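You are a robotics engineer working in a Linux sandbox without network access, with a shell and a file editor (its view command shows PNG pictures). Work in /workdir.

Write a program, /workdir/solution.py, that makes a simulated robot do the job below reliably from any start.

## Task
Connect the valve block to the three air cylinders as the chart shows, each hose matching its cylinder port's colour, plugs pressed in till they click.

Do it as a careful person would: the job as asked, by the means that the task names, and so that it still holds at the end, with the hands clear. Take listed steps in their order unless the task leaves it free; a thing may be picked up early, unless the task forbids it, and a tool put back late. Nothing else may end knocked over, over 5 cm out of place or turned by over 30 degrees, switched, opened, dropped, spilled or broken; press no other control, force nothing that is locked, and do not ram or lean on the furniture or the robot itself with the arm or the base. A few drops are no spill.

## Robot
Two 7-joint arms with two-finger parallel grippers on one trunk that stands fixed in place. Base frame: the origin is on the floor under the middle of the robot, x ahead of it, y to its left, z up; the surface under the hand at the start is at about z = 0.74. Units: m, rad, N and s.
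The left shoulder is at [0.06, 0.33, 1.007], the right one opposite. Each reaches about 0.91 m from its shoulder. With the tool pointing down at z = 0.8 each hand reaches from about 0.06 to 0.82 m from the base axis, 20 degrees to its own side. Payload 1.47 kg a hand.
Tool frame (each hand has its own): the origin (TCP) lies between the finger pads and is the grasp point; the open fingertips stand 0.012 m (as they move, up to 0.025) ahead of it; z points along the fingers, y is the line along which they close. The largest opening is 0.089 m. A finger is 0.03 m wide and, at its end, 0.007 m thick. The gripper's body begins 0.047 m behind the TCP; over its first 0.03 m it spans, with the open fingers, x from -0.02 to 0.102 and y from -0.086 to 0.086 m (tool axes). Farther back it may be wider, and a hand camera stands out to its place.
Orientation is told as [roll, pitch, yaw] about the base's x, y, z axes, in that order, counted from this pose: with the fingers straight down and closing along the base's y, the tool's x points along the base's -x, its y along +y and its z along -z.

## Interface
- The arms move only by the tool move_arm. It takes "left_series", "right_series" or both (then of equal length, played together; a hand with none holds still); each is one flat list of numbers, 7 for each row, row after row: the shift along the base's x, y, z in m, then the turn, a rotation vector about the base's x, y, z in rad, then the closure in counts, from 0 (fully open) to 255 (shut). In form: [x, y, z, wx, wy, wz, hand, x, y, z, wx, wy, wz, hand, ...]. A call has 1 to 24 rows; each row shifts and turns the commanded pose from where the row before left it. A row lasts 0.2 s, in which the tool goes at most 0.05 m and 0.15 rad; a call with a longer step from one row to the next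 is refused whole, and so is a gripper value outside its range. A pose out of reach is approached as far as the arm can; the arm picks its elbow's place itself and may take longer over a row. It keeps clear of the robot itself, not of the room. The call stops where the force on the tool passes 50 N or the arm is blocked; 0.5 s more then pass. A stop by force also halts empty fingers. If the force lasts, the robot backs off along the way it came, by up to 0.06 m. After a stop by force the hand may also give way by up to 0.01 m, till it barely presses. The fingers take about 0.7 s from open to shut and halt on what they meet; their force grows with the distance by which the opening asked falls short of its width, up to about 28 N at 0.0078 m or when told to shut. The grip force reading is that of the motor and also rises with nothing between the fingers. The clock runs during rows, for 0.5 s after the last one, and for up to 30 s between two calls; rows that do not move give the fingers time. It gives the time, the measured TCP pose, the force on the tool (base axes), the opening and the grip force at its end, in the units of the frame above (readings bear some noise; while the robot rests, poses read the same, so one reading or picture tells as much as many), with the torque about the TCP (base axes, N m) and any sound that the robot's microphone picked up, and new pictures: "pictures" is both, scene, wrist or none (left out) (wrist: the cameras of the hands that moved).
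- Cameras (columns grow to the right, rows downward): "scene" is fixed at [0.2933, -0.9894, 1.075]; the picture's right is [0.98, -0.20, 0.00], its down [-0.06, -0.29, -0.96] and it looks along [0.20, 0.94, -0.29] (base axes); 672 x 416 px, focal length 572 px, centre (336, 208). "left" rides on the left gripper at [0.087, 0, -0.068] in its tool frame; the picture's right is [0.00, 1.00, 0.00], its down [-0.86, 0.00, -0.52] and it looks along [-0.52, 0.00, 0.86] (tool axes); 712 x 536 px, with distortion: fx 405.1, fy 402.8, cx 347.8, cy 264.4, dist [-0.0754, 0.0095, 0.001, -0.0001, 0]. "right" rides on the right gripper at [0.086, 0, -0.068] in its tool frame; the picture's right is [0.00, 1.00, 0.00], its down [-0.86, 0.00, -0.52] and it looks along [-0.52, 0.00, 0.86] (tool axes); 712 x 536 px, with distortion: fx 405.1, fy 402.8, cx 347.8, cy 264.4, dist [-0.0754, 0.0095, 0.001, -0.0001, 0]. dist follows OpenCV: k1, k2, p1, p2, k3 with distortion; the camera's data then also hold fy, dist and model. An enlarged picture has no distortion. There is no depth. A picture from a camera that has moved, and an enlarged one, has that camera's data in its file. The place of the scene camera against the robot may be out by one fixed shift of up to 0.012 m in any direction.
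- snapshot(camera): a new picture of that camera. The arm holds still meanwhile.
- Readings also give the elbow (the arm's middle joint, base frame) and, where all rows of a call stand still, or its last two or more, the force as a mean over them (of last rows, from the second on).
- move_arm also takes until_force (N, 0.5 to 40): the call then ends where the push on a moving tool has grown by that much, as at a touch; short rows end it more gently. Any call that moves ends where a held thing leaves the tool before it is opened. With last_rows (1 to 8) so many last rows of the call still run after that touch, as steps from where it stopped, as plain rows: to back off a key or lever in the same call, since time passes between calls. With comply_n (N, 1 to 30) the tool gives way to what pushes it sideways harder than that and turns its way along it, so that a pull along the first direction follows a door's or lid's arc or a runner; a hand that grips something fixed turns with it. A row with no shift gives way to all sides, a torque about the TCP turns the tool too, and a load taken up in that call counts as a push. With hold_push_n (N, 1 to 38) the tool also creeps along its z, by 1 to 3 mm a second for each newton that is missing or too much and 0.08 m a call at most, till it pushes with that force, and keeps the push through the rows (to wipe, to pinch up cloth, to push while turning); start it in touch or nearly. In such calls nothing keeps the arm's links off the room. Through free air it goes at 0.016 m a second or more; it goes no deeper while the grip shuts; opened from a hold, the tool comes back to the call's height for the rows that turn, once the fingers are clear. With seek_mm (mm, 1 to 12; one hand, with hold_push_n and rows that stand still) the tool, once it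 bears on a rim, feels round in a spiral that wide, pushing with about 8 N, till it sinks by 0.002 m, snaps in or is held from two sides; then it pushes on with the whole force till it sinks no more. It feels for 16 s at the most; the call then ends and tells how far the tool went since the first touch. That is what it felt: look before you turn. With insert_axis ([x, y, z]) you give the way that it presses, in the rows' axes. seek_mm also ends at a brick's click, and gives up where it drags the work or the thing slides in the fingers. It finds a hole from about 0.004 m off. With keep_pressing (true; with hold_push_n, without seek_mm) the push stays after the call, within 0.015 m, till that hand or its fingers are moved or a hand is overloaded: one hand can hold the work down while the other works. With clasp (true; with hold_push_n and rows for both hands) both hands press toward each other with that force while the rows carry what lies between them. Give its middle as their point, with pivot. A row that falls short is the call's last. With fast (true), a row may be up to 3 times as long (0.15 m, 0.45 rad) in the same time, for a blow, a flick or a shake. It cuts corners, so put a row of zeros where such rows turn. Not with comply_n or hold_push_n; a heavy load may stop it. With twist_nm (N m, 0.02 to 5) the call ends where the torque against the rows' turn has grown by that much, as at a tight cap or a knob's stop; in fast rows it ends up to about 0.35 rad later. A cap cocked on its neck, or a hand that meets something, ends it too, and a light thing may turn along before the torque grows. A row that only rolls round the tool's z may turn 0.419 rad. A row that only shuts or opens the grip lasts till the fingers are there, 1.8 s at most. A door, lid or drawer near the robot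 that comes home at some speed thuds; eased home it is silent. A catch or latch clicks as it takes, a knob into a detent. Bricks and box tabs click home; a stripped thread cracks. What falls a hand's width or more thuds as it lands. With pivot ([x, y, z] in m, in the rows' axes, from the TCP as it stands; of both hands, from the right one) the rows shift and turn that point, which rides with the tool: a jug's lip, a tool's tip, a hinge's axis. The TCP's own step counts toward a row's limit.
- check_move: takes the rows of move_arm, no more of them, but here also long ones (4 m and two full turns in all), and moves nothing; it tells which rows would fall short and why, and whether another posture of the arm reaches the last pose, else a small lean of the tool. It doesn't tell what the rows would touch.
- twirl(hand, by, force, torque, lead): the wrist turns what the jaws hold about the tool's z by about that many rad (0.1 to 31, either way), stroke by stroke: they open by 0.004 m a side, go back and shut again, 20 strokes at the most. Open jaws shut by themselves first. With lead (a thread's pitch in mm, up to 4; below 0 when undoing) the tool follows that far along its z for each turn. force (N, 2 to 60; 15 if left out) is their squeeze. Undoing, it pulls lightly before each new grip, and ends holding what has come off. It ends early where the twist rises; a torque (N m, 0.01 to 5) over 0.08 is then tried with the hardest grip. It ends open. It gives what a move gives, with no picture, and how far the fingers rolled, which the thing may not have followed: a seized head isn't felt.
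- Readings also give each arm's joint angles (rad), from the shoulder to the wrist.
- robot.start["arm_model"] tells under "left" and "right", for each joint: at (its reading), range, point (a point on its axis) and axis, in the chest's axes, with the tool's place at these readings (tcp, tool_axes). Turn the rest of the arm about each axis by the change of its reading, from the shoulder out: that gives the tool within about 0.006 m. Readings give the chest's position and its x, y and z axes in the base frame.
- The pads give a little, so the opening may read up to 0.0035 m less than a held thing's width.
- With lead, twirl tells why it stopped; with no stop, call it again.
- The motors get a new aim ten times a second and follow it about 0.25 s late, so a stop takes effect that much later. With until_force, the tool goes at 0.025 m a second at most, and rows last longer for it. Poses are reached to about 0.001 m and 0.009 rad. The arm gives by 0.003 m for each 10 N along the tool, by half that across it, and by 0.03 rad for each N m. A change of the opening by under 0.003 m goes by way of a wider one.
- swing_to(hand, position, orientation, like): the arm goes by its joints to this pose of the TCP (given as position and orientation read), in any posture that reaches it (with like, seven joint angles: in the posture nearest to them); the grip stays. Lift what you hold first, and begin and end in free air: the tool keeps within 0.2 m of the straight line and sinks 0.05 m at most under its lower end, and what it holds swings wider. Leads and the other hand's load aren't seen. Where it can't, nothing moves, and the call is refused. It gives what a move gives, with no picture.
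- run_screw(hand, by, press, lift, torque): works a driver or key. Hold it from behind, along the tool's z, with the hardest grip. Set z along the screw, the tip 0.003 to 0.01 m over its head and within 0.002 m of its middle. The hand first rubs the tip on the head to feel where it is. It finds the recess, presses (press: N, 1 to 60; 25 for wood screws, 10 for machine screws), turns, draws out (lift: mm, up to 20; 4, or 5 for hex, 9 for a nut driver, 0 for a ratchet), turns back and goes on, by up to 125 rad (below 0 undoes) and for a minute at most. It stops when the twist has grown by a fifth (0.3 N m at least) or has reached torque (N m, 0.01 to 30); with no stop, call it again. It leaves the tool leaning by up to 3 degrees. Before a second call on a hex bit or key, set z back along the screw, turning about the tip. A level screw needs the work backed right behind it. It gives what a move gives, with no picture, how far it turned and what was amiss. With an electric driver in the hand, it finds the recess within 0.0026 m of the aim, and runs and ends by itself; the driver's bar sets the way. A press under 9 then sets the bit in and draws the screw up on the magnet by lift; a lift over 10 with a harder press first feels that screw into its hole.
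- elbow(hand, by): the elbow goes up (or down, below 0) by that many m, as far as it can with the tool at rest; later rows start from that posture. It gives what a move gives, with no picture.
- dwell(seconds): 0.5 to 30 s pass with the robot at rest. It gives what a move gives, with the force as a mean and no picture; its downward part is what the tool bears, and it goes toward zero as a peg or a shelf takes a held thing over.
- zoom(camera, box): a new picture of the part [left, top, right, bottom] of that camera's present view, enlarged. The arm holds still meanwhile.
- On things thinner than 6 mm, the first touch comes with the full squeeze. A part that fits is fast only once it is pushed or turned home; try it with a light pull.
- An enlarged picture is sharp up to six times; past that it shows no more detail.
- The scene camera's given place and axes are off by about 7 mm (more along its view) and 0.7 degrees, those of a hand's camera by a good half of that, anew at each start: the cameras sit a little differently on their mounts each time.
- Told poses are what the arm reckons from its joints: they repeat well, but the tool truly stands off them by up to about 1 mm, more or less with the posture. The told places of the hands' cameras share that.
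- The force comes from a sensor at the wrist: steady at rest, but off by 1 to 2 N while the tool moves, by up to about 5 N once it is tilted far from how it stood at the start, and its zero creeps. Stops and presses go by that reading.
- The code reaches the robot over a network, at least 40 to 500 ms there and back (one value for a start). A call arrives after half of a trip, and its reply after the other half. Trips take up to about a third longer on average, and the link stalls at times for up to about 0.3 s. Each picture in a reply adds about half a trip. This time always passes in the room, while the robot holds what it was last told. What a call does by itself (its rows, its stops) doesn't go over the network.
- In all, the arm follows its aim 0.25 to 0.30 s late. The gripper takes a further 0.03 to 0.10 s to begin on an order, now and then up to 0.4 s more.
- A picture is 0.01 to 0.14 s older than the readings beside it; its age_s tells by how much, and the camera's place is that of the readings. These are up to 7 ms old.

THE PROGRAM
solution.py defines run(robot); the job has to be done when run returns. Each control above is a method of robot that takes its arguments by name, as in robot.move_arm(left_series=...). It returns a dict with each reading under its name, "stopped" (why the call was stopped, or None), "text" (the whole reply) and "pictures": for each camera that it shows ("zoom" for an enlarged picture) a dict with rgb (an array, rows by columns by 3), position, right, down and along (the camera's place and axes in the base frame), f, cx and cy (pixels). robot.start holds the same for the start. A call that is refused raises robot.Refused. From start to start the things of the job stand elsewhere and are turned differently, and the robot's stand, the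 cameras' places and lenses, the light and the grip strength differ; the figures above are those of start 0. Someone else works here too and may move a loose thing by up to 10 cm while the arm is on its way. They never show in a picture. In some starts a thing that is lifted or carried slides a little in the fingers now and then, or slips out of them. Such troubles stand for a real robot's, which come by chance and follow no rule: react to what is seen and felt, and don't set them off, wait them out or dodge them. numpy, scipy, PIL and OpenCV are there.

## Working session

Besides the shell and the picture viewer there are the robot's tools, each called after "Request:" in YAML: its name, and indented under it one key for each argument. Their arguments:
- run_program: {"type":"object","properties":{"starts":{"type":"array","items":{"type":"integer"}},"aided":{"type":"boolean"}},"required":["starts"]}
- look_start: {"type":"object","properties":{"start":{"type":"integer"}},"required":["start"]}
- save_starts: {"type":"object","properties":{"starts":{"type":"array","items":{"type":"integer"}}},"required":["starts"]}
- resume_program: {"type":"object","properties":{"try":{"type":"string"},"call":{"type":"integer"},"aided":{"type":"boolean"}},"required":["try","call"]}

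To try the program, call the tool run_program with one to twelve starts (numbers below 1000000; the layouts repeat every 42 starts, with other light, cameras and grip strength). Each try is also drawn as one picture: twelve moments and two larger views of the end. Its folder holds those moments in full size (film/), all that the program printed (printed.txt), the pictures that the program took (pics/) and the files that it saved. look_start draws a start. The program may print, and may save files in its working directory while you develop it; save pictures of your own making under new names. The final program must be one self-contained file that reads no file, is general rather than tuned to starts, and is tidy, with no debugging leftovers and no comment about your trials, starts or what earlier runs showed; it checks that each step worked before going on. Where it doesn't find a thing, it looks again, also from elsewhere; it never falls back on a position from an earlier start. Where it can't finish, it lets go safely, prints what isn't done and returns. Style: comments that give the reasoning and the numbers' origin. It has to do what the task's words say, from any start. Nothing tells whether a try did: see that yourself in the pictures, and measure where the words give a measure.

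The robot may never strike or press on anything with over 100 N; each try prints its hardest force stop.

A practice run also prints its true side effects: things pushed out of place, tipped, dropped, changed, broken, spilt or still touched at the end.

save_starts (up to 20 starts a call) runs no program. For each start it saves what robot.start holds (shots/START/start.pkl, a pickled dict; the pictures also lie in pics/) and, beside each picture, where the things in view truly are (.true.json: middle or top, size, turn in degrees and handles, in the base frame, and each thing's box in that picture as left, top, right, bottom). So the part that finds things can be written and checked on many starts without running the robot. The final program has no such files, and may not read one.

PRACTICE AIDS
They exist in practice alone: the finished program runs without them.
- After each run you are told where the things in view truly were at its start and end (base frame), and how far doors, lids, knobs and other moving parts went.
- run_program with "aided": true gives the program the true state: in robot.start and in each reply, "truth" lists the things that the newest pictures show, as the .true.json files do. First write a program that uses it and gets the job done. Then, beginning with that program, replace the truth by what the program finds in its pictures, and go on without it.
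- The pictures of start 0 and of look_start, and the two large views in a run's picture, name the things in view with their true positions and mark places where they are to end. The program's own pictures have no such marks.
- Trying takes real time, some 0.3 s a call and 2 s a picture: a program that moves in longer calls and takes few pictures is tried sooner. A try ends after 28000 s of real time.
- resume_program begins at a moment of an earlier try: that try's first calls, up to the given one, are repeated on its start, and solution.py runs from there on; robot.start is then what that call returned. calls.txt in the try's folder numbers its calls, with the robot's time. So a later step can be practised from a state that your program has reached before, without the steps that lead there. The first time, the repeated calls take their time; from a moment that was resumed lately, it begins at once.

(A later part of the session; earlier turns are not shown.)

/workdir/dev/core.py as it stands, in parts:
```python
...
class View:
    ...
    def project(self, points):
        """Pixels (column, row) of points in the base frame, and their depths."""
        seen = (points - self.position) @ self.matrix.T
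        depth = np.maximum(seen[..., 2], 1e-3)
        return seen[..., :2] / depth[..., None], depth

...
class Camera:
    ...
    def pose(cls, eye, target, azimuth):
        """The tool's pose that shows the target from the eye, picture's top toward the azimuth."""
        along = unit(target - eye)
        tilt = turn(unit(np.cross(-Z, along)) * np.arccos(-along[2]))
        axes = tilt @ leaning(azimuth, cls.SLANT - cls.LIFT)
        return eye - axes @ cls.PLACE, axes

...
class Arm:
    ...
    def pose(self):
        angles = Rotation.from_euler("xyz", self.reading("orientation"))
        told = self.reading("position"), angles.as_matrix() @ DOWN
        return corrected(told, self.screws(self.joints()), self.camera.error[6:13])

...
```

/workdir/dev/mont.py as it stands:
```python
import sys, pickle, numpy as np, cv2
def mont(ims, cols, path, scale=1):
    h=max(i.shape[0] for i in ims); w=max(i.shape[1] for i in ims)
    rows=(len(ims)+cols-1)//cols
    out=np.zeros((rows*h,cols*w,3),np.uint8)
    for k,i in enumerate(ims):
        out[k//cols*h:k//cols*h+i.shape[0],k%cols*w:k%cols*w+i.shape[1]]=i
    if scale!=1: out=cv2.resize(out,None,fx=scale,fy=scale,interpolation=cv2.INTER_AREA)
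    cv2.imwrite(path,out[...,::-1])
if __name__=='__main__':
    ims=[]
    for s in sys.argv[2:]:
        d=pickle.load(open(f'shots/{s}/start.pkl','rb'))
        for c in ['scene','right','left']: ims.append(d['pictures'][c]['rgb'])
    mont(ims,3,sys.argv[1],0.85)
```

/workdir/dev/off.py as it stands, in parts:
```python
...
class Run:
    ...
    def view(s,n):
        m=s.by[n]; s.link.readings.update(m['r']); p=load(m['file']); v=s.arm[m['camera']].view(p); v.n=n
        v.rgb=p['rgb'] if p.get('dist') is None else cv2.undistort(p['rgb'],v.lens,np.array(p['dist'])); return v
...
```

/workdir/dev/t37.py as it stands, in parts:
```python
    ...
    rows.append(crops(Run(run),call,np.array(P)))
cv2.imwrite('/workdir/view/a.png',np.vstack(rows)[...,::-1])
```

View /workdir/view/b.png

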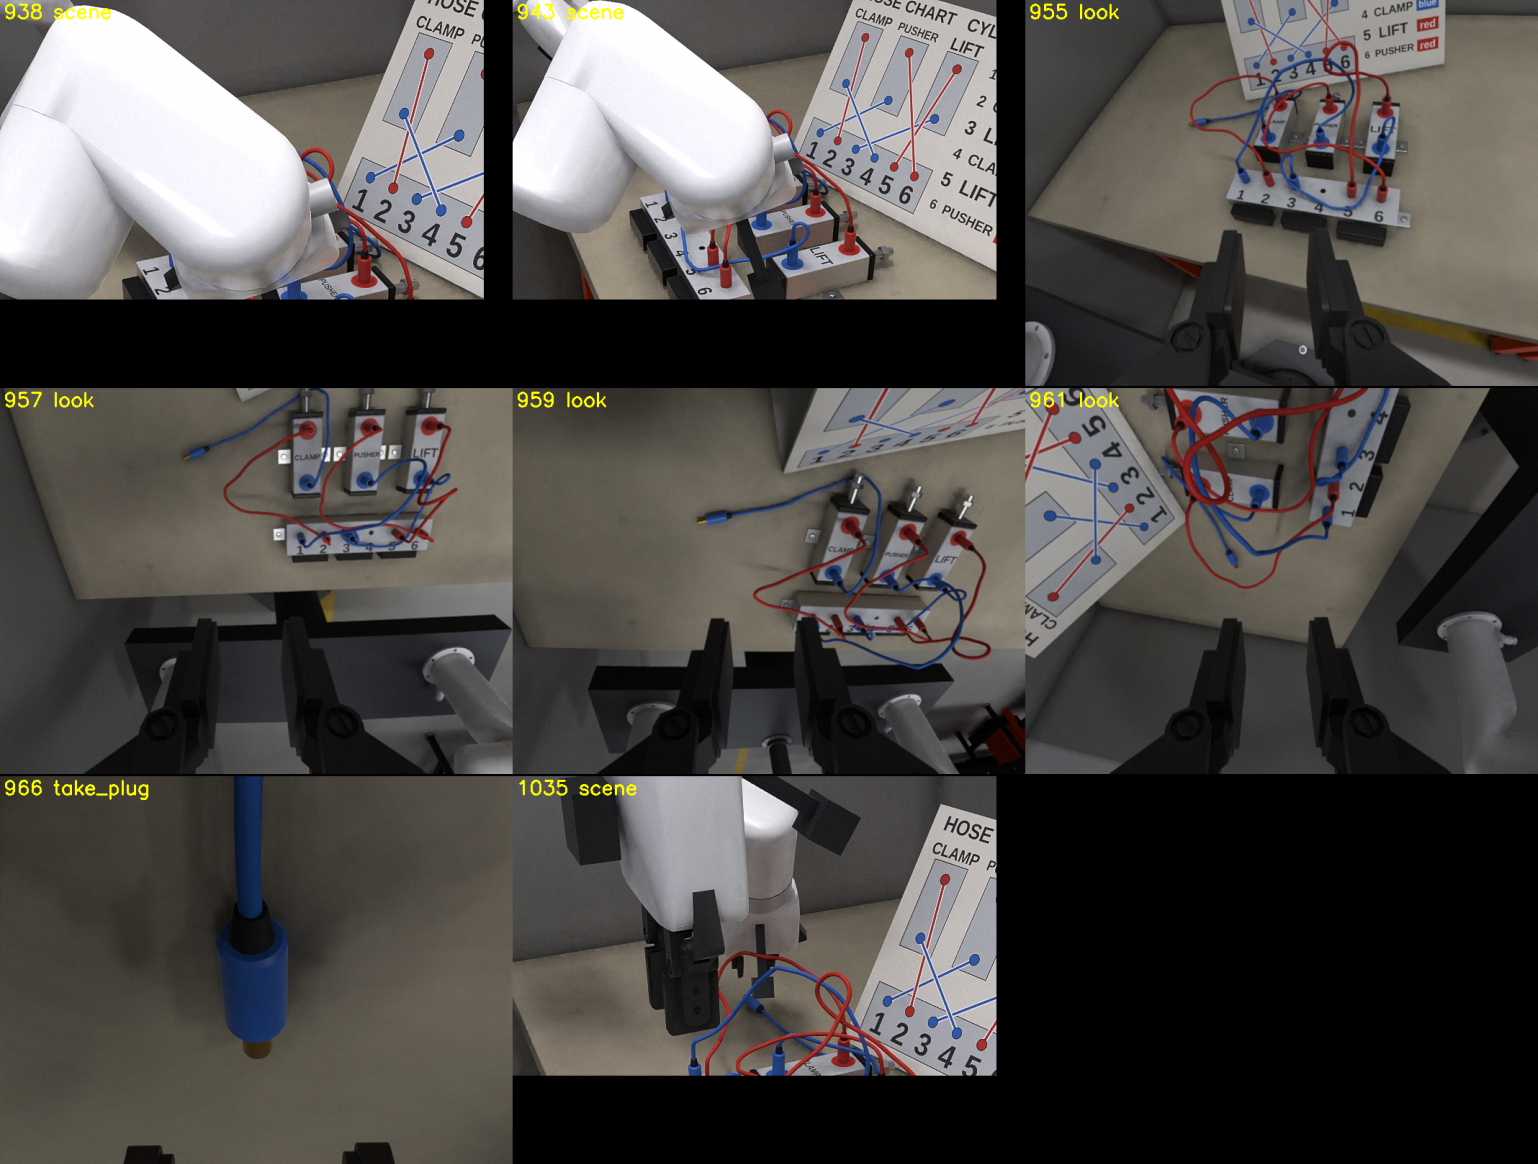

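View /workdir/runs/034_start60/film.png

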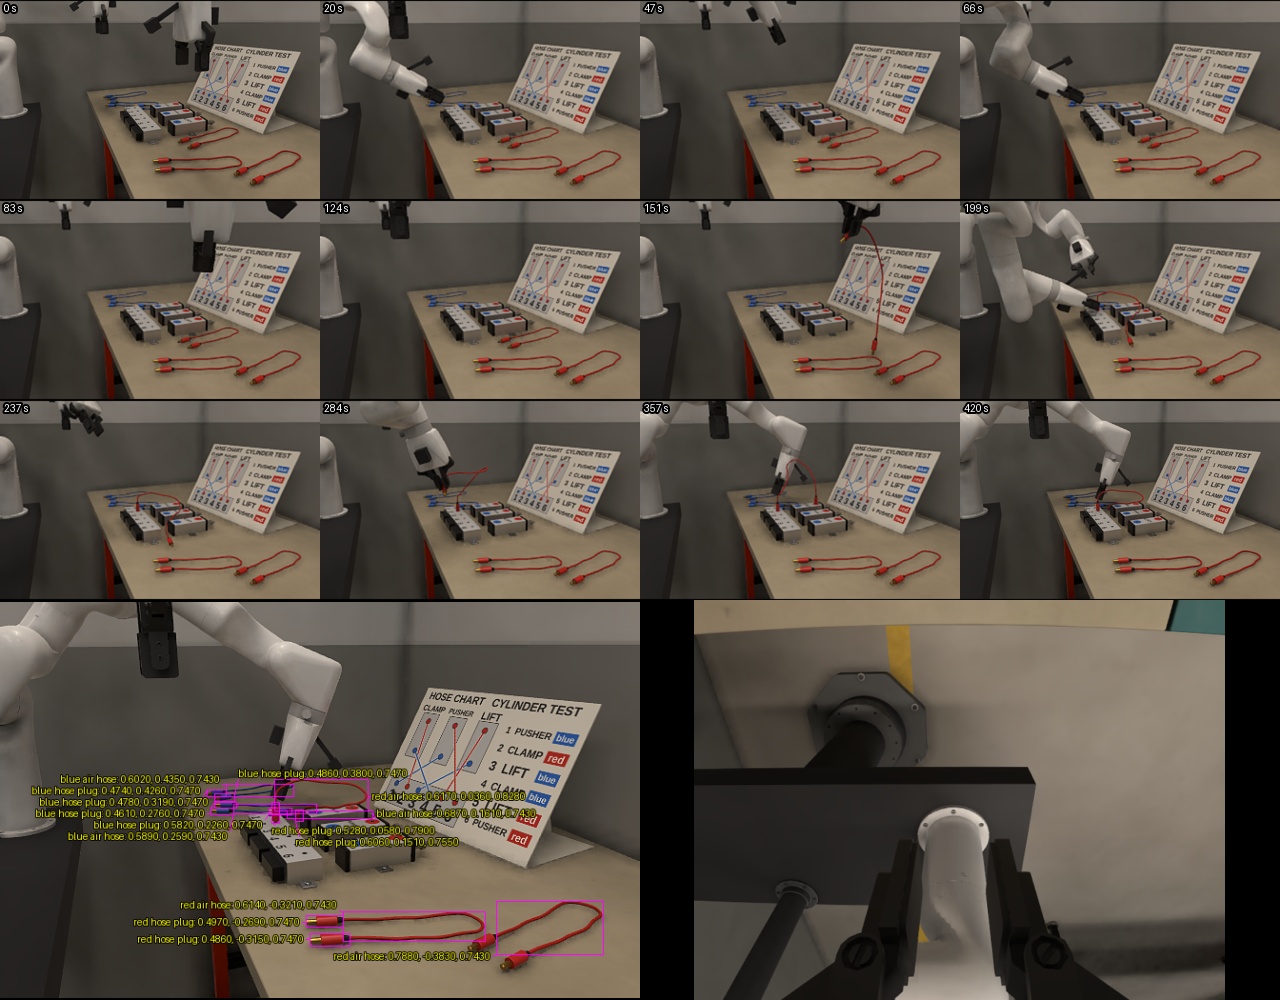

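```bash
cd /workdir/runs; show(){ awk -v a=$2 -v b=$3 '$1>=a && $1<=b' $1/log.txt | grep -e PRESS -e measured -e "watch mis" -e press_in -e " held " -e sweep | sed -e 's/, array.*//' -e 's/  */ /g' -e 's/Fend \[[^]]*\]//' | cut -d' ' -f2,4- | cut -c1-150; echo; }; show 034_start58 160 290; show 034_start59 110 180;
```

```text
162 held [-22.8 0. 43.4] [-0.83 0. 0.56] w 0.0141
173 press_in (('valve', 2), 10
176 watch misfit 1.29 sight [-0.1 0.92 -0.37] 0.31
176 measured d [-1.7 -0. -2.4] dpitch -1.2 
189 PRESS left False depth 15.7 off along -3.0 across 1.4  | 1/6 9/-4 12/-5 13/-0 16/0 19/1 19/5 21/9 21/13 21/20 21/24 20/-3
201 PRESS left False depth 15.7 off along -3.8 across 2.1  | 1/4 1/8 3/11 4/14 5/18 6/20 7/26 5/-0
205 watch misfit 1.29 sight [-0.1 0.92 -0.37] 0.32
205 measured d [4. 0. 5.7] dpitch 7.3 
207 watch misfit 1.29 sight [-0.1 0.92 -0.37] 0.31
207 measured d [0.1 0. 0.2] dpitch 0.6 
207 sweep 
213 PRESS left False depth 1.8 off along -0.1 across 4.1  | 3/3 3/7 3/0
217 watch misfit 1.29 sight [-0.1 0.92 -0.37] 0.31
217 measured d [-0.1 -0. -0.2] dpitch -0.5 
222 PRESS left False depth 1.4 off along 0.9 across -2.0  | 4/0 4/5 4/9 4/1
226 watch misfit 1.24 sight [-0.1 0.92 -0.37] 0.31
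226 measured d [-0.7 0. -1.6] dpitch -2.5 
231 PRESS left False depth 1.1 off along 2.2 across 0.7  | 4/0 4/5 4/9 4/0
235 watch misfit 1.22 sight [-0.1 0.92 -0.37] 0.31
235 measured d [-0.5 0. -0.8] dpitch -1.3 
240 PRESS left False depth 1.4 off along -3.3 across 1.0  | 4/0 4/6 4/10 4/0
244 watch misfit 1.23 sight [-0.1 0.92 -0.37] 0.31
244 measured d [-0.5 -0. -1.4] dpitch -1.7 
256 PRESS left False depth 15.3 off along -4.0 across 1.8  | 3/2 6/3 9/3 11/7 12/10 13/13 14/15 15/20 18/20 18/27 17/-4
260 watch misfit 1.26 sight [-0.1 0.92 -0.37] 0.32
260 measured d [3.8 0. 5.4] dpitch 7.0 
262 watch misfit 1.27 sight [-0.1 0.92 -0.37] 0.31
262 measured d [0.1 0. 0.1] dpitch -0.3 
262 sweep 
268 PRESS left False depth 1.5 off along -0.6 across -2.7  | 3/2 3/8 2/0

123 held [-25.5 -0. 41.3] [-0.83 -0. 0.56] w 0.014
130 press_in (('red', 0), 40
135 watch misfit 1.26 sight [-0.05 -0.88 -0.47] 0.23
135 measured d [-1.9 0. -2.3] dpitch -0.4 
141 PRESS right False depth 1.9 off along -3.2 across 0.1  | 4/0 4/4 4/7 5/8 10/-2
145 watch misfit 1.37 sight [-0.05 -0.88 -0.47] 0.23
145 measured d [1.2 0. 2. ] dpitch 3.1 
150 PRESS right False depth 0.5 off along -1.1 across 2.0  | 3/2 3/6 3/9 3/3
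154 watch misfit 1.37 sight [-0.05 -0.88 -0.47] 0.23
154 measured d [0.9 0. 0.3] dpitch -0.2 
159 PRESS right False depth -0.2 off along 0.2 across -3.2  | 3/3 3/5 3/8 3/4
163 watch misfit 1.32 sight [-0.05 -0.88 -0.47] 0.23
163 measured d [ 0.3 -0. -0. ] dpitch 1.7 
168 PRESS right False depth -0.5 off along -1.6 across -0.0  | 3/4 3/6 3/10 5/0
172 watch misfit 1.29 sight [-0.05 -0.88 -0.47] 0.23
172 measured d [0.1 0. 0.5] dpitch 1.3 
```

```bash
cd /workdir/dev; cat > t40.py <<'E'
"measure pictures with the fit and the port drawn"
from off import *
run=sys.argv[1]; R=Run(run); ims=[]; key=eval(sys.argv[2])
for a in sys.argv[3:]:
    lo,hi=map(int,a.split('-'))
    for m in R.M:
        if lo<=m['n']<=hi and m['tag']=='measure':
            v=R.view(m['n']); im=v.rgb.copy(); arm=R.arm[m['camera']].other; pose=arm.pose(); port=R.room.ports[key]
            ring=port+0.004*np.array([[np.cos(t),np.sin(t),0] for t in np.linspace(0,6.3,20)])
            cv2.polylines(im,[(v.project(ring)[0]*4).astype(np.int32)],False,(0,255,0),1,cv2.LINE_AA,2)
            cv2.polylines(im,[(v.project(np.array([port,port+0.07*Z]))[0]*4).astype(np.int32)],False,(0,255,0),1,cv2.LINE_AA,2)
            for w in(-1,1):
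                pad=pose[0]+np.array([(-.015,w*.007,.025),(.015,w*.007,.025),(.015,w*.007,-.017),(-.015,w*.007,-.017)])@pose[1].T
                cv2.polylines(im,[(v.project(pad)[0]*4).astype(np.int32)],True,(255,255,0),1,cv2.LINE_AA,2)
            cv2.putText(im,str(m['n']),(5,25),0,0.9,(255,255,0),2); ims.append(im)
        elif lo<=m['n']<=hi and m['tag']=='scene':
            im=cv2.imread(m['file'])[...,::-1].copy(); cv2.putText(im,str(m['n']),(5,25),0,0.9,(255,255,0),2); ims.append(im)
mont(ims,3,'/workdir/view/a.png',0.75)
E
python3 t40.py 034_start58 "('valve',2)" 173-208 243-262
```

```text
(no output)
```

View /workdir/view/a.png

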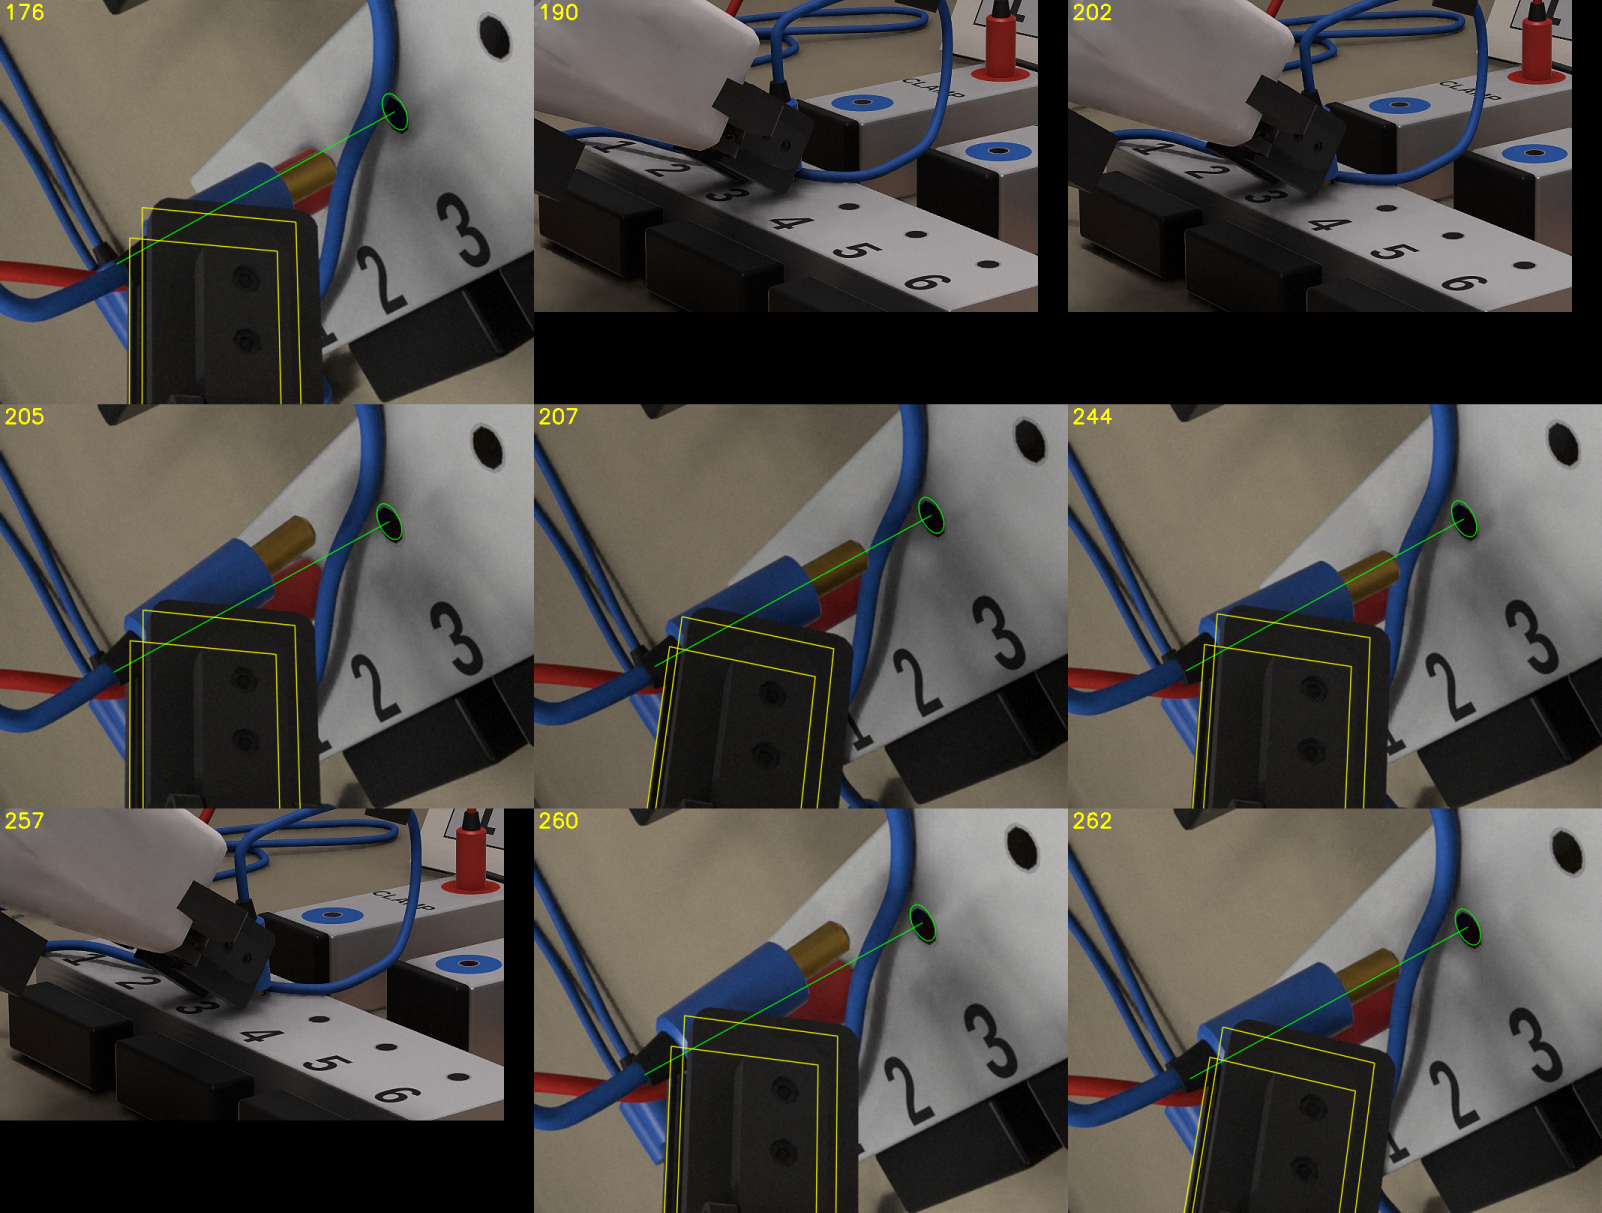

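```bash
cd /workdir/runs; awk '$1>=895' 034_start59/log.txt | grep -v -e felt -e "hose m" | sed -e 's/  */ /g' -e "s/seat ('//" -e "s/', //" | cut -d' ' -f2,4- | cut -c1-130 | awk '{ if ($2 ~ /^(valve|red|blue)[0-9]/) printf "%s %s/%s ",$2,$3,$4; else print "\n"$0}' | grep -v '^$'; awk '$1>=735 && $1<=810' 034_start61/log.txt | grep -e "hose m" -e TROUBLE -e pull -e STOP | sed -e 's/  */ /g' -e 's/\[[^]]*\] \[-0. -0. -1.\] 0.00//g' | cut -c1-150
```

```text
904 rises v1:-1.0/1.2 r0:-1.0/1.3 v2:1.0/1.1 b2:-1.0/1.2 v5:-1.0/1.0 r1:0.0/1.3 v0:1.0/1.1 b1:-0.5/1.3 r2:2.5/1.1 v4:2.5/1.1 b0:-1
904 look blue
917 rises v1:1.5/1.2 r0:1.0/1.3 v2:2.0/1.3 b2:0.5/1.3 v5:1.5/1.2 r1:-0.5/1.3 v0:-0.5/1.0 b1:0.5/1.3 r2:-0.5/1.3 v4:-0.5/1.3 b0:0.0
917 check_seats 
valve1) -0.5/1.23 red0) 1.0/1.26 valve2) 0.0/1.22 blue2) -0.5/1.24 valve5) -0.5/1.13 red1) 0.0/1.29 valve0) -1.0/1.44 blue1) 3.5/1.33 
940 seize (('blue1), np.float64(0.0035000000000000005))
946 STOP move_arm stopped in row 2 (left hand): the force on the tool changed by as much as was asked; the commanded pose now lies
947 TROUBLE the fingers did not get round the plug
947 look blue
961 rises v1:-0.5/1.2 r0:0.0/1.2 v2:0.5/1.2 b2:-0.5/1.3 v5:1.0/1.2 r1:0.5/1.3 v0:-0.5/1.1 b1:5.0/1.5 r2:0.5/1.2 v4:0.0/1.3 b0:-0.5
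961 check_seats 
valve1) 1.0/1.14 red0) 2.0/1.4 
986 seize (('red0), np.float64(0.002))
1978.2 right False depth 12.7 off along -1.0 across -0.1 Fend [6.5 5.5 4.1] | 1/4 1/6 1/10 2/13 2/17 2/20 2/24 2/4
1978.2 
1986.4 red
2009.5 v1:1.5/1.1 r0:-1.0/1.2 v2:0.0/1.0 b2:-1.0/1.2 v5:0.5/1.1 r1:-0.5/1.2 v0:1.5/1.5 b1:2.0/1.3 r2:-1.0/1.2 v4:0.0/1.1 b0:-1.0/1
2009.5 
2061.5 0.5 1.21
2061.5 -1.0 1.34
2061.5 0.5 1.2
2061.5 0.0 1.28
2061.5 0.5 1.21
2061.5 2.0 1.24
2061.5 (('red1), np.float64(0.002))
2092.6 the fingers did not get round the plug
2092.6 red
2113.3 v1:1.0/1.0 r0:0.5/1.1 v2:1.0/1.2 b2:0.5/1.2 v5:-0.5/1.1 r1:2.5/1.2 v0:0.0/1.3 b1:3.5/1.3 r2:-0.5/1.2 v4:3.0/1.1 b0:2.5/1.3 
2113.3 
2150.1 [ 0.8 0. 0.46 2.1 -0.65 1.38 0.04] [ 1.26 0. -0. 2.1 -0.65 1.37 0.05]
2158.6 1.5 1.23
2158.6 0.0 1.37
2158.6 1.0 1.09
2158.6 -1.0 1.26
2158.6 1.0 1.17
2158.6 -1.0 1.24
2158.6 0.5 1.1
2158.6 -1.0 1.25
2158.6 0.5 1.15
2158.6 0.0 1.3
2158.6 1.0 1.23
2158.6 0.5 1.27
2158.6 1.5 1.23
2158.6 0.0 1.37
2158.6 1.0 1.09
2158.6 -1.0 1.26
2158.6 1.0 1.17
2158.6 -1.0 1.24
2158.6 0.5 1.1
2158.6 -1.0 1.25
2158.6 0.5 1.15
2158.6 0.0 1.3
2158.6 1.0 1.23
2158.6 0.5 1.27
2161.3 real 3313 s
 749 1688.9 hose m=22 <('valve', 1) > <('red', 0) > top 0.87
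 749 1688.9 hose m=22 <('valve', 5) > <('red', 1) > under top 0.94
 749 1688.9 hose m=33 <('red', 2) > <('valve', 4) > top 0.95
 762 1716.5 hose m=12 <('valve', 2) > <('blue', 2) > top 0.93
 762 1716.5 hose m=10 <('valve', 0) > <('valve', 3) > under top 0.85
 762 1716.5 hose m=17 <('blue', 1) > <('blue', 0) > under top 0.88
 762 1716.5 pull_out ('blue', 1)
 767 1743.6 STOP move_arm stopped in row 6 (left hand): the force on the tool changed by as much as was asked; the commanded pose now lies on the row'
 768 1745.2 STOP move_arm stopped in row 2 (left hand): the force on the tool changed by as much as was asked; the commanded pose now lies on the row'
 769 1747.7 STOP move_arm stopped in row 3 (left hand): the held thing left the tool; the commanded pose is now the measured one [] [-1.0, -2.4, 0.7]
 769 1747.7 TROUBLE the fingers did not get round the plug
 784 1780.4 hose m=12 <('valve', 2) > <('blue', 2) > top 0.84
 784 1780.4 hose m=10 <('valve', 0) > <('valve', 3) > top 0.85
 784 1780.4 hose m=11 <('blue', 1) > <('blue', 0) > under top 0.88
 784 1780.4 pull_out ('blue', 1)
 789 1802.9 STOP move_arm stopped in row 2 (left hand): the force on the tool changed by as much as was asked; the commanded pose now lies on the row'
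 790 1805.6 STOP move_arm stopped in row 3 (left hand): the force on the tool changed by as much as was asked; the commanded pose now lies on the row'
 790 1805.6 TROUBLE the fingers did not get round the plug
 791 1809.0 STOP move_arm stopped in row 2 (left hand): the force on the tool changed by as much as was asked; the commanded pose now lies on the row'
 805 1840.2 hose m=9 <('valve', 2) > <('blue', 2) > under top 0.85
 805 1840.2 hose m=9 <('valve', 0) > <('blue', 1) > under top 0.88
 805 1840.2 hose m=9 <('blue', 0) > <('valve', 3) > top 0.85
```

```bash
cd /workdir/dev; wc -l p/*; cat mk.sh; cat p/a_head.py p/b_view.py p/c_room.py
```

```text
    72 p/a_head.py
   135 p/b_view.py
   138 p/c_room.py
   346 p/d_arm.py
   188 p/e_survey.py
   315 p/f_plugs.py
   161 p/g_plan.py
   636 p/h_job.py
  1991 total
#!/bin/bash
# mk.sh [LIMIT]: development build with logging
cd /workdir/dev; cat p/[a-h]_*.py > core.py; (cat core.py; echo; echo "LIMIT=${1:-70}"; cat log.py) > ../solution.py; python3 -m pyflakes core.py 2>/dev/null; python3 -c "import ast;ast.parse(open('/workdir/solution.py').read())"; wc -l core.py
"""Connect the valve block to the three air cylinders as the chart shows."""
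import collections
import itertools
import re

import cv2
import numpy as np
from scipy import ndimage
from scipy.optimize import least_squares
from scipy.spatial.transform import Rotation

X, Y, Z = np.eye(3)
DOWN = np.diag([-1.0, 1.0, -1.0])   # the tool's axes at orientation [0, 0, 0]
COLOURS, OPPOSITE = ("red", "blue"), {"red": "blue", "blue": "red"}
NO_SPHERES = np.zeros((0, 4))       # spheres are rows of middle and radius

# Sizes in m, measured by triangulation in the hand cameras' pictures.
TABLE = 0.74                        # from the task
PORT_Z = TABLE + 0.040              # the tops of the valve block and of the cylinders
HOLE_R, RING_R = 0.004, 0.01375     # a port's hole, the coloured ring round a cylinder's port
PIN_R, PIN_L = 0.0035, 0.014        # a plug, from its tip backward: brass pin,
BARREL_R, BARREL_L = 0.007, 0.028   # coloured barrel
SLEEVE_L = 0.008                    # and black sleeve
HOSE_R, HOSE_L = 0.00225, 0.40       # the hose between two sleeves

# The ports in the fixture's frame: origin in the middle of the valve block's row of holes,
# x toward the cylinders, y to the left. Valve ports and cylinders are counted from the left.
PORTS = {("valve", k): (0.0, 0.105 - 0.042 * k) for k in range(6)}
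PORTS.update({(colour, k): (x, 0.095 - 0.095 * k)
              for colour, x in (("blue", 0.092), ("red", 0.172)) for k in range(3)})


class Trouble(Exception):
    """A step did not work; the caller looks again and tries anew."""


class Refusal(Trouble):
    """A move was not made because there is no way for it."""


def unit(v):
    v = np.asarray(v, float)
    return v / np.maximum(np.linalg.norm(v, axis=-1, keepdims=True), 1e-12)


def norm(v):
    return np.linalg.norm(v, axis=-1)


def turn(vector):
    """The rotation matrix of a rotation vector."""
    return cv2.Rodrigues(np.asarray(vector, float))[0]


def about(axis, degrees):
    return turn(np.asarray(axis, float) * np.radians(degrees))


def turn_between(first, second):
    """The rotation vector that turns the first set of axes into the second."""
    return Rotation.from_matrix(second @ first.T).as_rotvec()


def leaning(azimuth, lean):
    """Tool axes: fingers leaning from straight down toward the azimuth, camera on that side."""
    return about(Z, azimuth) @ about(Y, -lean) @ about(Z, 180) @ DOWN


def corrected(pose, screws, zeros):
    """Where a pose on an arm's last link truly is if the joints' zeros are off by that much."""
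    spin, shift = (zeros @ screws).reshape(2, 3)
    return pose[0] + np.cross(spin, pose[0]) + shift, turn(spin) @ pose[1]


# ---------------------------------------------------------------- pictures

class View:
    """A hand camera's picture, freed of distortion, with maps of its colours."""

    def __init__(self, picture, camera, tool_axes, screws, hands):
        self.camera, self.tool_axes, self.screws, self.hands = camera, tool_axes, screws, hands
        self.fields, self.screen = {}, None
        self.told = (np.array(picture["position"], float),
                     np.array([picture["right"], picture["down"], picture["along"]], float).T)
        self.lens = np.array([[picture["f"], 0, picture["cx"]],
                              [0, picture.get("fy", picture["f"]), picture["cy"]], [0, 0, 1.0]])
        self.f = picture["f"]
        rgb = np.ascontiguousarray(picture["rgb"])
        if picture.get("dist") is not None:
            rgb = cv2.undistort(rgb, self.lens, np.array(picture["dist"], float))
        self.aim()
        self.paint(cv2.GaussianBlur(rgb.astype(np.float32), (0, 0), 0.6))

    def aim(self):
        """Correct the camera's told place by what is known of its errors."""
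        shift, spin, zeros, rise = np.split(self.camera.error, [3, 6, 13])
        mounted = (self.told[0] + self.tool_axes @ shift + rise * Z,
                   turn(self.tool_axes @ spin) @ self.told[1])
        self.position, self.axes = corrected(mounted, self.screws, zeros)
        self.matrix = self.lens @ self.axes.T

    def paint(self, rgb):
        """Maps that are about 1 on a colour, 0.5 on its edge and 0 on the table, kept as bytes.

        They use the logarithms of red and blue over green, less those of the table, which
        cancels brightness and colour cast. Red lies near (1.2, 0), blue near (-0.7, 0.75),
        brass near (0.15, -0.9) and white near (-0.1, 0.2)."""
        logs = np.log(rgb + 6)
        red, blue = logs[..., 0] - logs[..., 1], logs[..., 2] - logs[..., 1]
        if self.camera.cast is None:        # a camera's first picture shows mostly table
            self.camera.cast = np.median(red[:300]), np.median(blue[:300])
        red, blue = red - self.camera.cast[0], blue - self.camera.cast[1]
        self.light = rgb.max(2).round().astype(np.uint8)
        maps = {"red": np.minimum(red / 0.8, 1.5 + blue / 0.7),
                "blue": np.minimum((blue - red) / 1.16, blue / 0.6),
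                "brass": np.minimum(-blue / 0.66, 1.7 - red / 0.4)}
        self.maps = {name: np.clip(256 * m, 0, 255).astype(np.uint8) for name, m in maps.items()}

    def mask(self, name, scale=1):
        return cv2.resize(self.maps[name], None, fx=scale, fy=scale) // 128

    def project(self, points):
        """Pixels (column, row) of points in the base frame, and their depths."""
        seen = (points - self.position) @ self.matrix.T
        depth = np.maximum(seen[..., 2], 1e-3)
        return seen[..., :2] / depth[..., None], depth

    def rays(self, pixels):
        pixels = np.asarray(pixels, float)
        ones = np.ones(pixels.shape[:-1] + (1,))
        return unit(np.concatenate([pixels, ones], -1) @ np.linalg.inv(self.matrix).T)

    def at_height(self, pixels, z):
        rays = self.rays(pixels)
        return self.position + rays * ((z - self.position[2]) / rays[..., 2])[..., None]

    def sample(self, image, points, outside=0.0):
        pixels = self.project(points)[0]
        return ndimage.map_coordinates(image, [pixels[..., 1], pixels[..., 0]], output=float,
                                       order=1, cval=outside) / 255

    def shade(self, room):
        """Note, for every second pixel, the depth at which a fixed thing or a hand is met."""
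        rows, columns = self.light.shape
        rays = self.rays(np.indices((columns // 2 + 1, rows // 2 + 1)).T * 2)
        self.screen = room.reach(self.position, rays, self.hands) * (rays @ self.axes[:, 2])
        return self

    def overlook(self, colour):
        """From now on what has that colour counts as hiding all else."""
        mask = self.mask(colour)[::2, ::2] > 0
        self.screen[:mask.shape[0], :mask.shape[1]][mask] = 0
        return self

    def inside(self, name, points):
        """How deep (m) the points appear inside that colour: below 0 outside, NaN if hidden."""
        if name not in self.fields:         # at twice the resolution, for fractions of a pixel
            mask = self.mask(name, 2)
            inner, outer = (cv2.distanceTransform(m, cv2.DIST_L2, 5) for m in (mask, 1 - mask))
            field = np.where(mask, inner - 0.5, 0.5 - outer) / 2
            self.fields[name] = np.clip(field, -5000, 5000).astype(np.float16)
        pixels, depth = self.project(points)
        framed = np.clip(pixels, 4, np.array(self.light.shape[::-1]) - 5)
        column, row = np.moveaxis((2 * framed + 1).astype(int), -1, 0)
        seen = (framed == pixels).all(-1) & (depth < self.screen[row // 4, column // 4] + 0.004)
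        return np.where(seen, self.fields[name][row, column] * depth / self.f, np.nan)

    def flat(self, image, corner, column_step, row_step, size):
        """The image as it lies on a plane, given by a corner and the steps of one pixel."""
        warp = self.matrix @ np.array([column_step, row_step, corner - self.position]).T
        flags = cv2.INTER_LINEAR | cv2.WARP_INVERSE_MAP
        return cv2.warpPerspective(image, warp, size, flags=flags) / np.float32(255)


class Camera:
    """What is learnt about one hand's camera during the job."""

    PLACE = np.array([0.087, 0, -0.068])    # in the tool frame, from the task
    SLANT = 31.0                            # degrees between its view and the tool's z
    LIFT = 11.0                             # aim this far above the middle, clear of the fingers

    def __init__(self):
        # Its mount's shift and turn in the tool's axes, the zeros of the arm's seven joints, and
        # an error in height that the camera's told place has and the tool's has not.
        self.error, self.cast = np.zeros(14), None

    @classmethod
    def pose(cls, eye, target, azimuth):
        """The tool's pose that shows the target from the eye, picture's top toward the azimuth."""
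        along = unit(target - eye)
        tilt = turn(unit(np.cross(-Z, along)) * np.arccos(-along[2]))
        axes = tilt @ leaning(azimuth, cls.SLANT - cls.LIFT)
        return eye - axes @ cls.PLACE, axes

    @classmethod
    def slopes(cls, pose, points):
        """How far to the right and down the points lie per m of depth, and their depths."""
        x, y, z = (((points - pose[0]) @ pose[1] - cls.PLACE) @ about(Y, -cls.SLANT)).T
        z = np.maximum(z, 0.02)
        return y / z, -x / z, z

    @classmethod
    def shows(cls, pose, points):
        """Whether the points lie in the picture and outside the wedge that the fingers fill."""
        right, down, _ = cls.slopes(pose, points)
        return (np.abs(right) < 0.78) & (np.abs(down) < 0.58) & (
            (down < 0.05) | (np.abs(right) > 0.23 + 0.8 * down))


# ---------------------------------------------------------------- what the hands may not hit

def hand_boxes(width):
    """The hand as boxes (low corner, high corner) in the tool frame, at a small opening.

    The fingers come first. Their sizes are the task's; the rest was measured in pictures of
    one hand taken by the other."""
    w = width / 2
    finger = [(-.015, .015, w, w + .007, -.017, .025),          # pad
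              (-.008, .008, w, w + .0135, -.020, .016),         # its backing
              (-.015, .015, w, w + .020, -.050, -.016),         # links
              (-.007, .007, w, w + .051, -.075, -.035)]         # knuckle
    boxes = [b for f in finger for b in (f, f[:2] + (-f[3], -f[2]) + f[4:])]
    boxes += [(-.030, .030, -.052, .052, -.100, -.047),         # body
              (-.037, .037, -.052, .052, -.190, -.100),
              (-.056, -.030, -.016, .016, -.122, -.082),        # block on its back
              (.072, .107, -.013, .013, -.101, -.066),          # camera
              (.035, .080, -.006, .006, -.130, -.087)]          # and its stalk
    return np.array(boxes).reshape(-1, 3, 2).transpose(0, 2, 1)


def hand_points(width):
    """Points along the edges of the hand's boxes."""
    points = []
    for low, high in hand_boxes(width):
        counts = np.ceil((high - low) / 0.012).astype(int)
        index = np.indices(counts + 1).reshape(3, -1).T
        on_edge = ((index == 0) | (index == counts)).sum(1) >= 2
        points.append(low + index[on_edge] / counts * (high - low))
    return np.concatenate(points)


def hand_gaps(pose, width, points):
    """Distances from points (rows) to the hand's boxes (columns), below 0 inside."""
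    local = ((np.reshape(points, (-1, 3)) - pose[0]) @ pose[1])[:, None]
    boxes = hand_boxes(width)
    out = np.maximum(boxes[:, 0] - local, local - boxes[:, 1])
    return norm(np.maximum(out, 0)) + np.minimum(out.max(2), 0)


HAND_RADII = np.array([.03, .06, .055, .025])


def hand_spheres(position, axes):
    """The fingers, the body (twice) and the camera as spheres (HAND_RADII), for many poses."""
    middles = np.array([(0, 0, 0), (0, 0, -.07), (0, 0, -.13), (.087, 0, -.085)])
    return position[:, None] + middles @ axes.transpose(0, 2, 1)


def box_planes(low, high, origin, axes):
    """The outward normals and the offsets of a box's six faces."""
    normals = np.concatenate([axes.T, -axes.T])
    return normals, normals @ origin + np.concatenate([high, -np.array(low)])


class Room:
    """The fixed things, each as a solid bounded by six planes."""

    def __init__(self):
        self.hoses = np.zeros((0, 3))       # points on the hoses that stand up from the table
        self.posts = np.zeros((0, 3))       # the tops of the plugs that stand in ports
        self.clear()

    def clear(self):
        self.normals, self.offsets = np.zeros((0, 6, 3)), np.zeros((0, 6))
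        self.origin, self.axes, self.ports = np.zeros(3), np.eye(3), {}
        self.add_box((0.2, -2, 0), (2, 2, TABLE))

    def add(self, normals, offsets):
        self.normals = np.concatenate([self.normals, [normals]])
        self.offsets = np.concatenate([self.offsets, [offsets]])

    def add_box(self, low, high):
        self.add(*box_planes(low, high, self.origin, self.axes))

    def add_fixture(self, x, y, yaw):
        """Valve block, cylinders and what stands round the table, measured from the valve row."""
        self.origin, self.axes = np.array([x, y, 0.0]), turn(yaw * Z)
        self.ports = {key: self.place(x, y, PORT_Z) for key, (x, y) in PORTS.items()}
        self.add_box((-.033, -.126, 0), (.024, .126, PORT_Z))
        self.add_box((-.058, -.112, 0), (0, .112, PORT_Z - .004))        # solenoids
        self.add_box((-.018, -.151, 0), (.010, .151, TABLE + .005))      # screw tabs
        for y in (-.095, 0, .095):
            self.add_box((.062, y - .024, 0), (.197, y + .024, PORT_Z + .001))
            self.add_box((.190, y - .010, 0), (.240, y + .010, PORT_Z - .010))   # piston rod
        self.add_box((.112, -.143, 0), (.146, .143, TABLE + .005))
        self.add_box((-2, .600, 0), (2, 2, 3))                           # walls
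        self.add_box((.555, -2, 0), (2, 2, 3))
        self.add_box((-2, .535, 1.05), (2, 2, 3))        # a margin for the elbow's wide housing
        self.add_box((-.135, -2, 0), (2, -.720, 1.0))                    # things on the next table

    def add_chart(self, corner, axes, width, height):
        """The leaning board with all that is behind it; axes: along, up and out of its face."""
        along, up, out = axes.T
        back, top = -unit(out * [1, 1, 0]), corner + height * up
        normals = np.array([out, along, -along, Z, back, -back])
        points = [corner, corner + width * along, corner, top, top + 0.05 * back, corner]
        self.add(normals, np.sum(normals * points, 1) + 0.005)

    def place(self, x, y, z):
        return self.origin + self.axes @ (x, y, z)

    def local(self, points):
        return (points - self.origin) @ self.axes

    def gaps(self, points):
        """Each point's distance from the nearest solid (a little short of it near edges)."""
        planes = np.reshape(points, (-1, 3)) @ self.normals.reshape(-1, 3).T - self.offsets.ravel()
        return planes.reshape(len(planes), -1, 6).max(2).min(1)

    def reach(self, eye, rays, hands=()):
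        """How far each ray runs from the eye before it meets one of the hands, which are given
        as (pose, opening), or a solid other than the table."""
        solids = list(zip(self.normals[1:], self.offsets[1:]))
        for pose, width in hands:
            solids += [box_planes(low - 0.001, high + 0.001, *pose) for low, high in hand_boxes(width)]
        flat = rays.reshape(-1, 3).T.astype(np.float32)
        reach = np.full(flat.shape[1], 9, np.float32)
        for normals, offsets in solids:
            slope = normals.astype(np.float32) @ flat + np.float32(1e-9)
            meets = (offsets - normals @ eye).astype(np.float32)[:, None] / slope
            enter = np.where(slope < 0, meets, -9).max(0)
            leave = np.where(slope > 0, meets, 9).min(0)
            reach = np.where((0 < enter) & (enter < leave), np.minimum(reach, enter), reach)
        return reach.reshape(rays.shape[:-1])

    def brushing(self, position, axes, middles):
        """For each of many poses, a cost per metre of way for brushing through standing hoses.

        These sway and are not always seen, so all the space that they may fill counts too."""
        spheres = np.concatenate([hand_spheres(position, axes), middles[:, -3:]], 1)
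        radii = np.append(HAND_RADII, [.06, .05, .05])
        near = radii + 0.02 - norm(spheres[:, :, None] - self.hoses).min(2, initial=9)
        out = np.abs(self.local(spheres) - (.08, 0, .86)) - (.11, .19, .125)
        within = radii - norm(np.maximum(out, 0)) - np.minimum(out.max(2), 0)
        return 200 * np.maximum(near, 0).max(1) + 150 * np.maximum(within, 0).max(1) * any(self.posts.flat)
```

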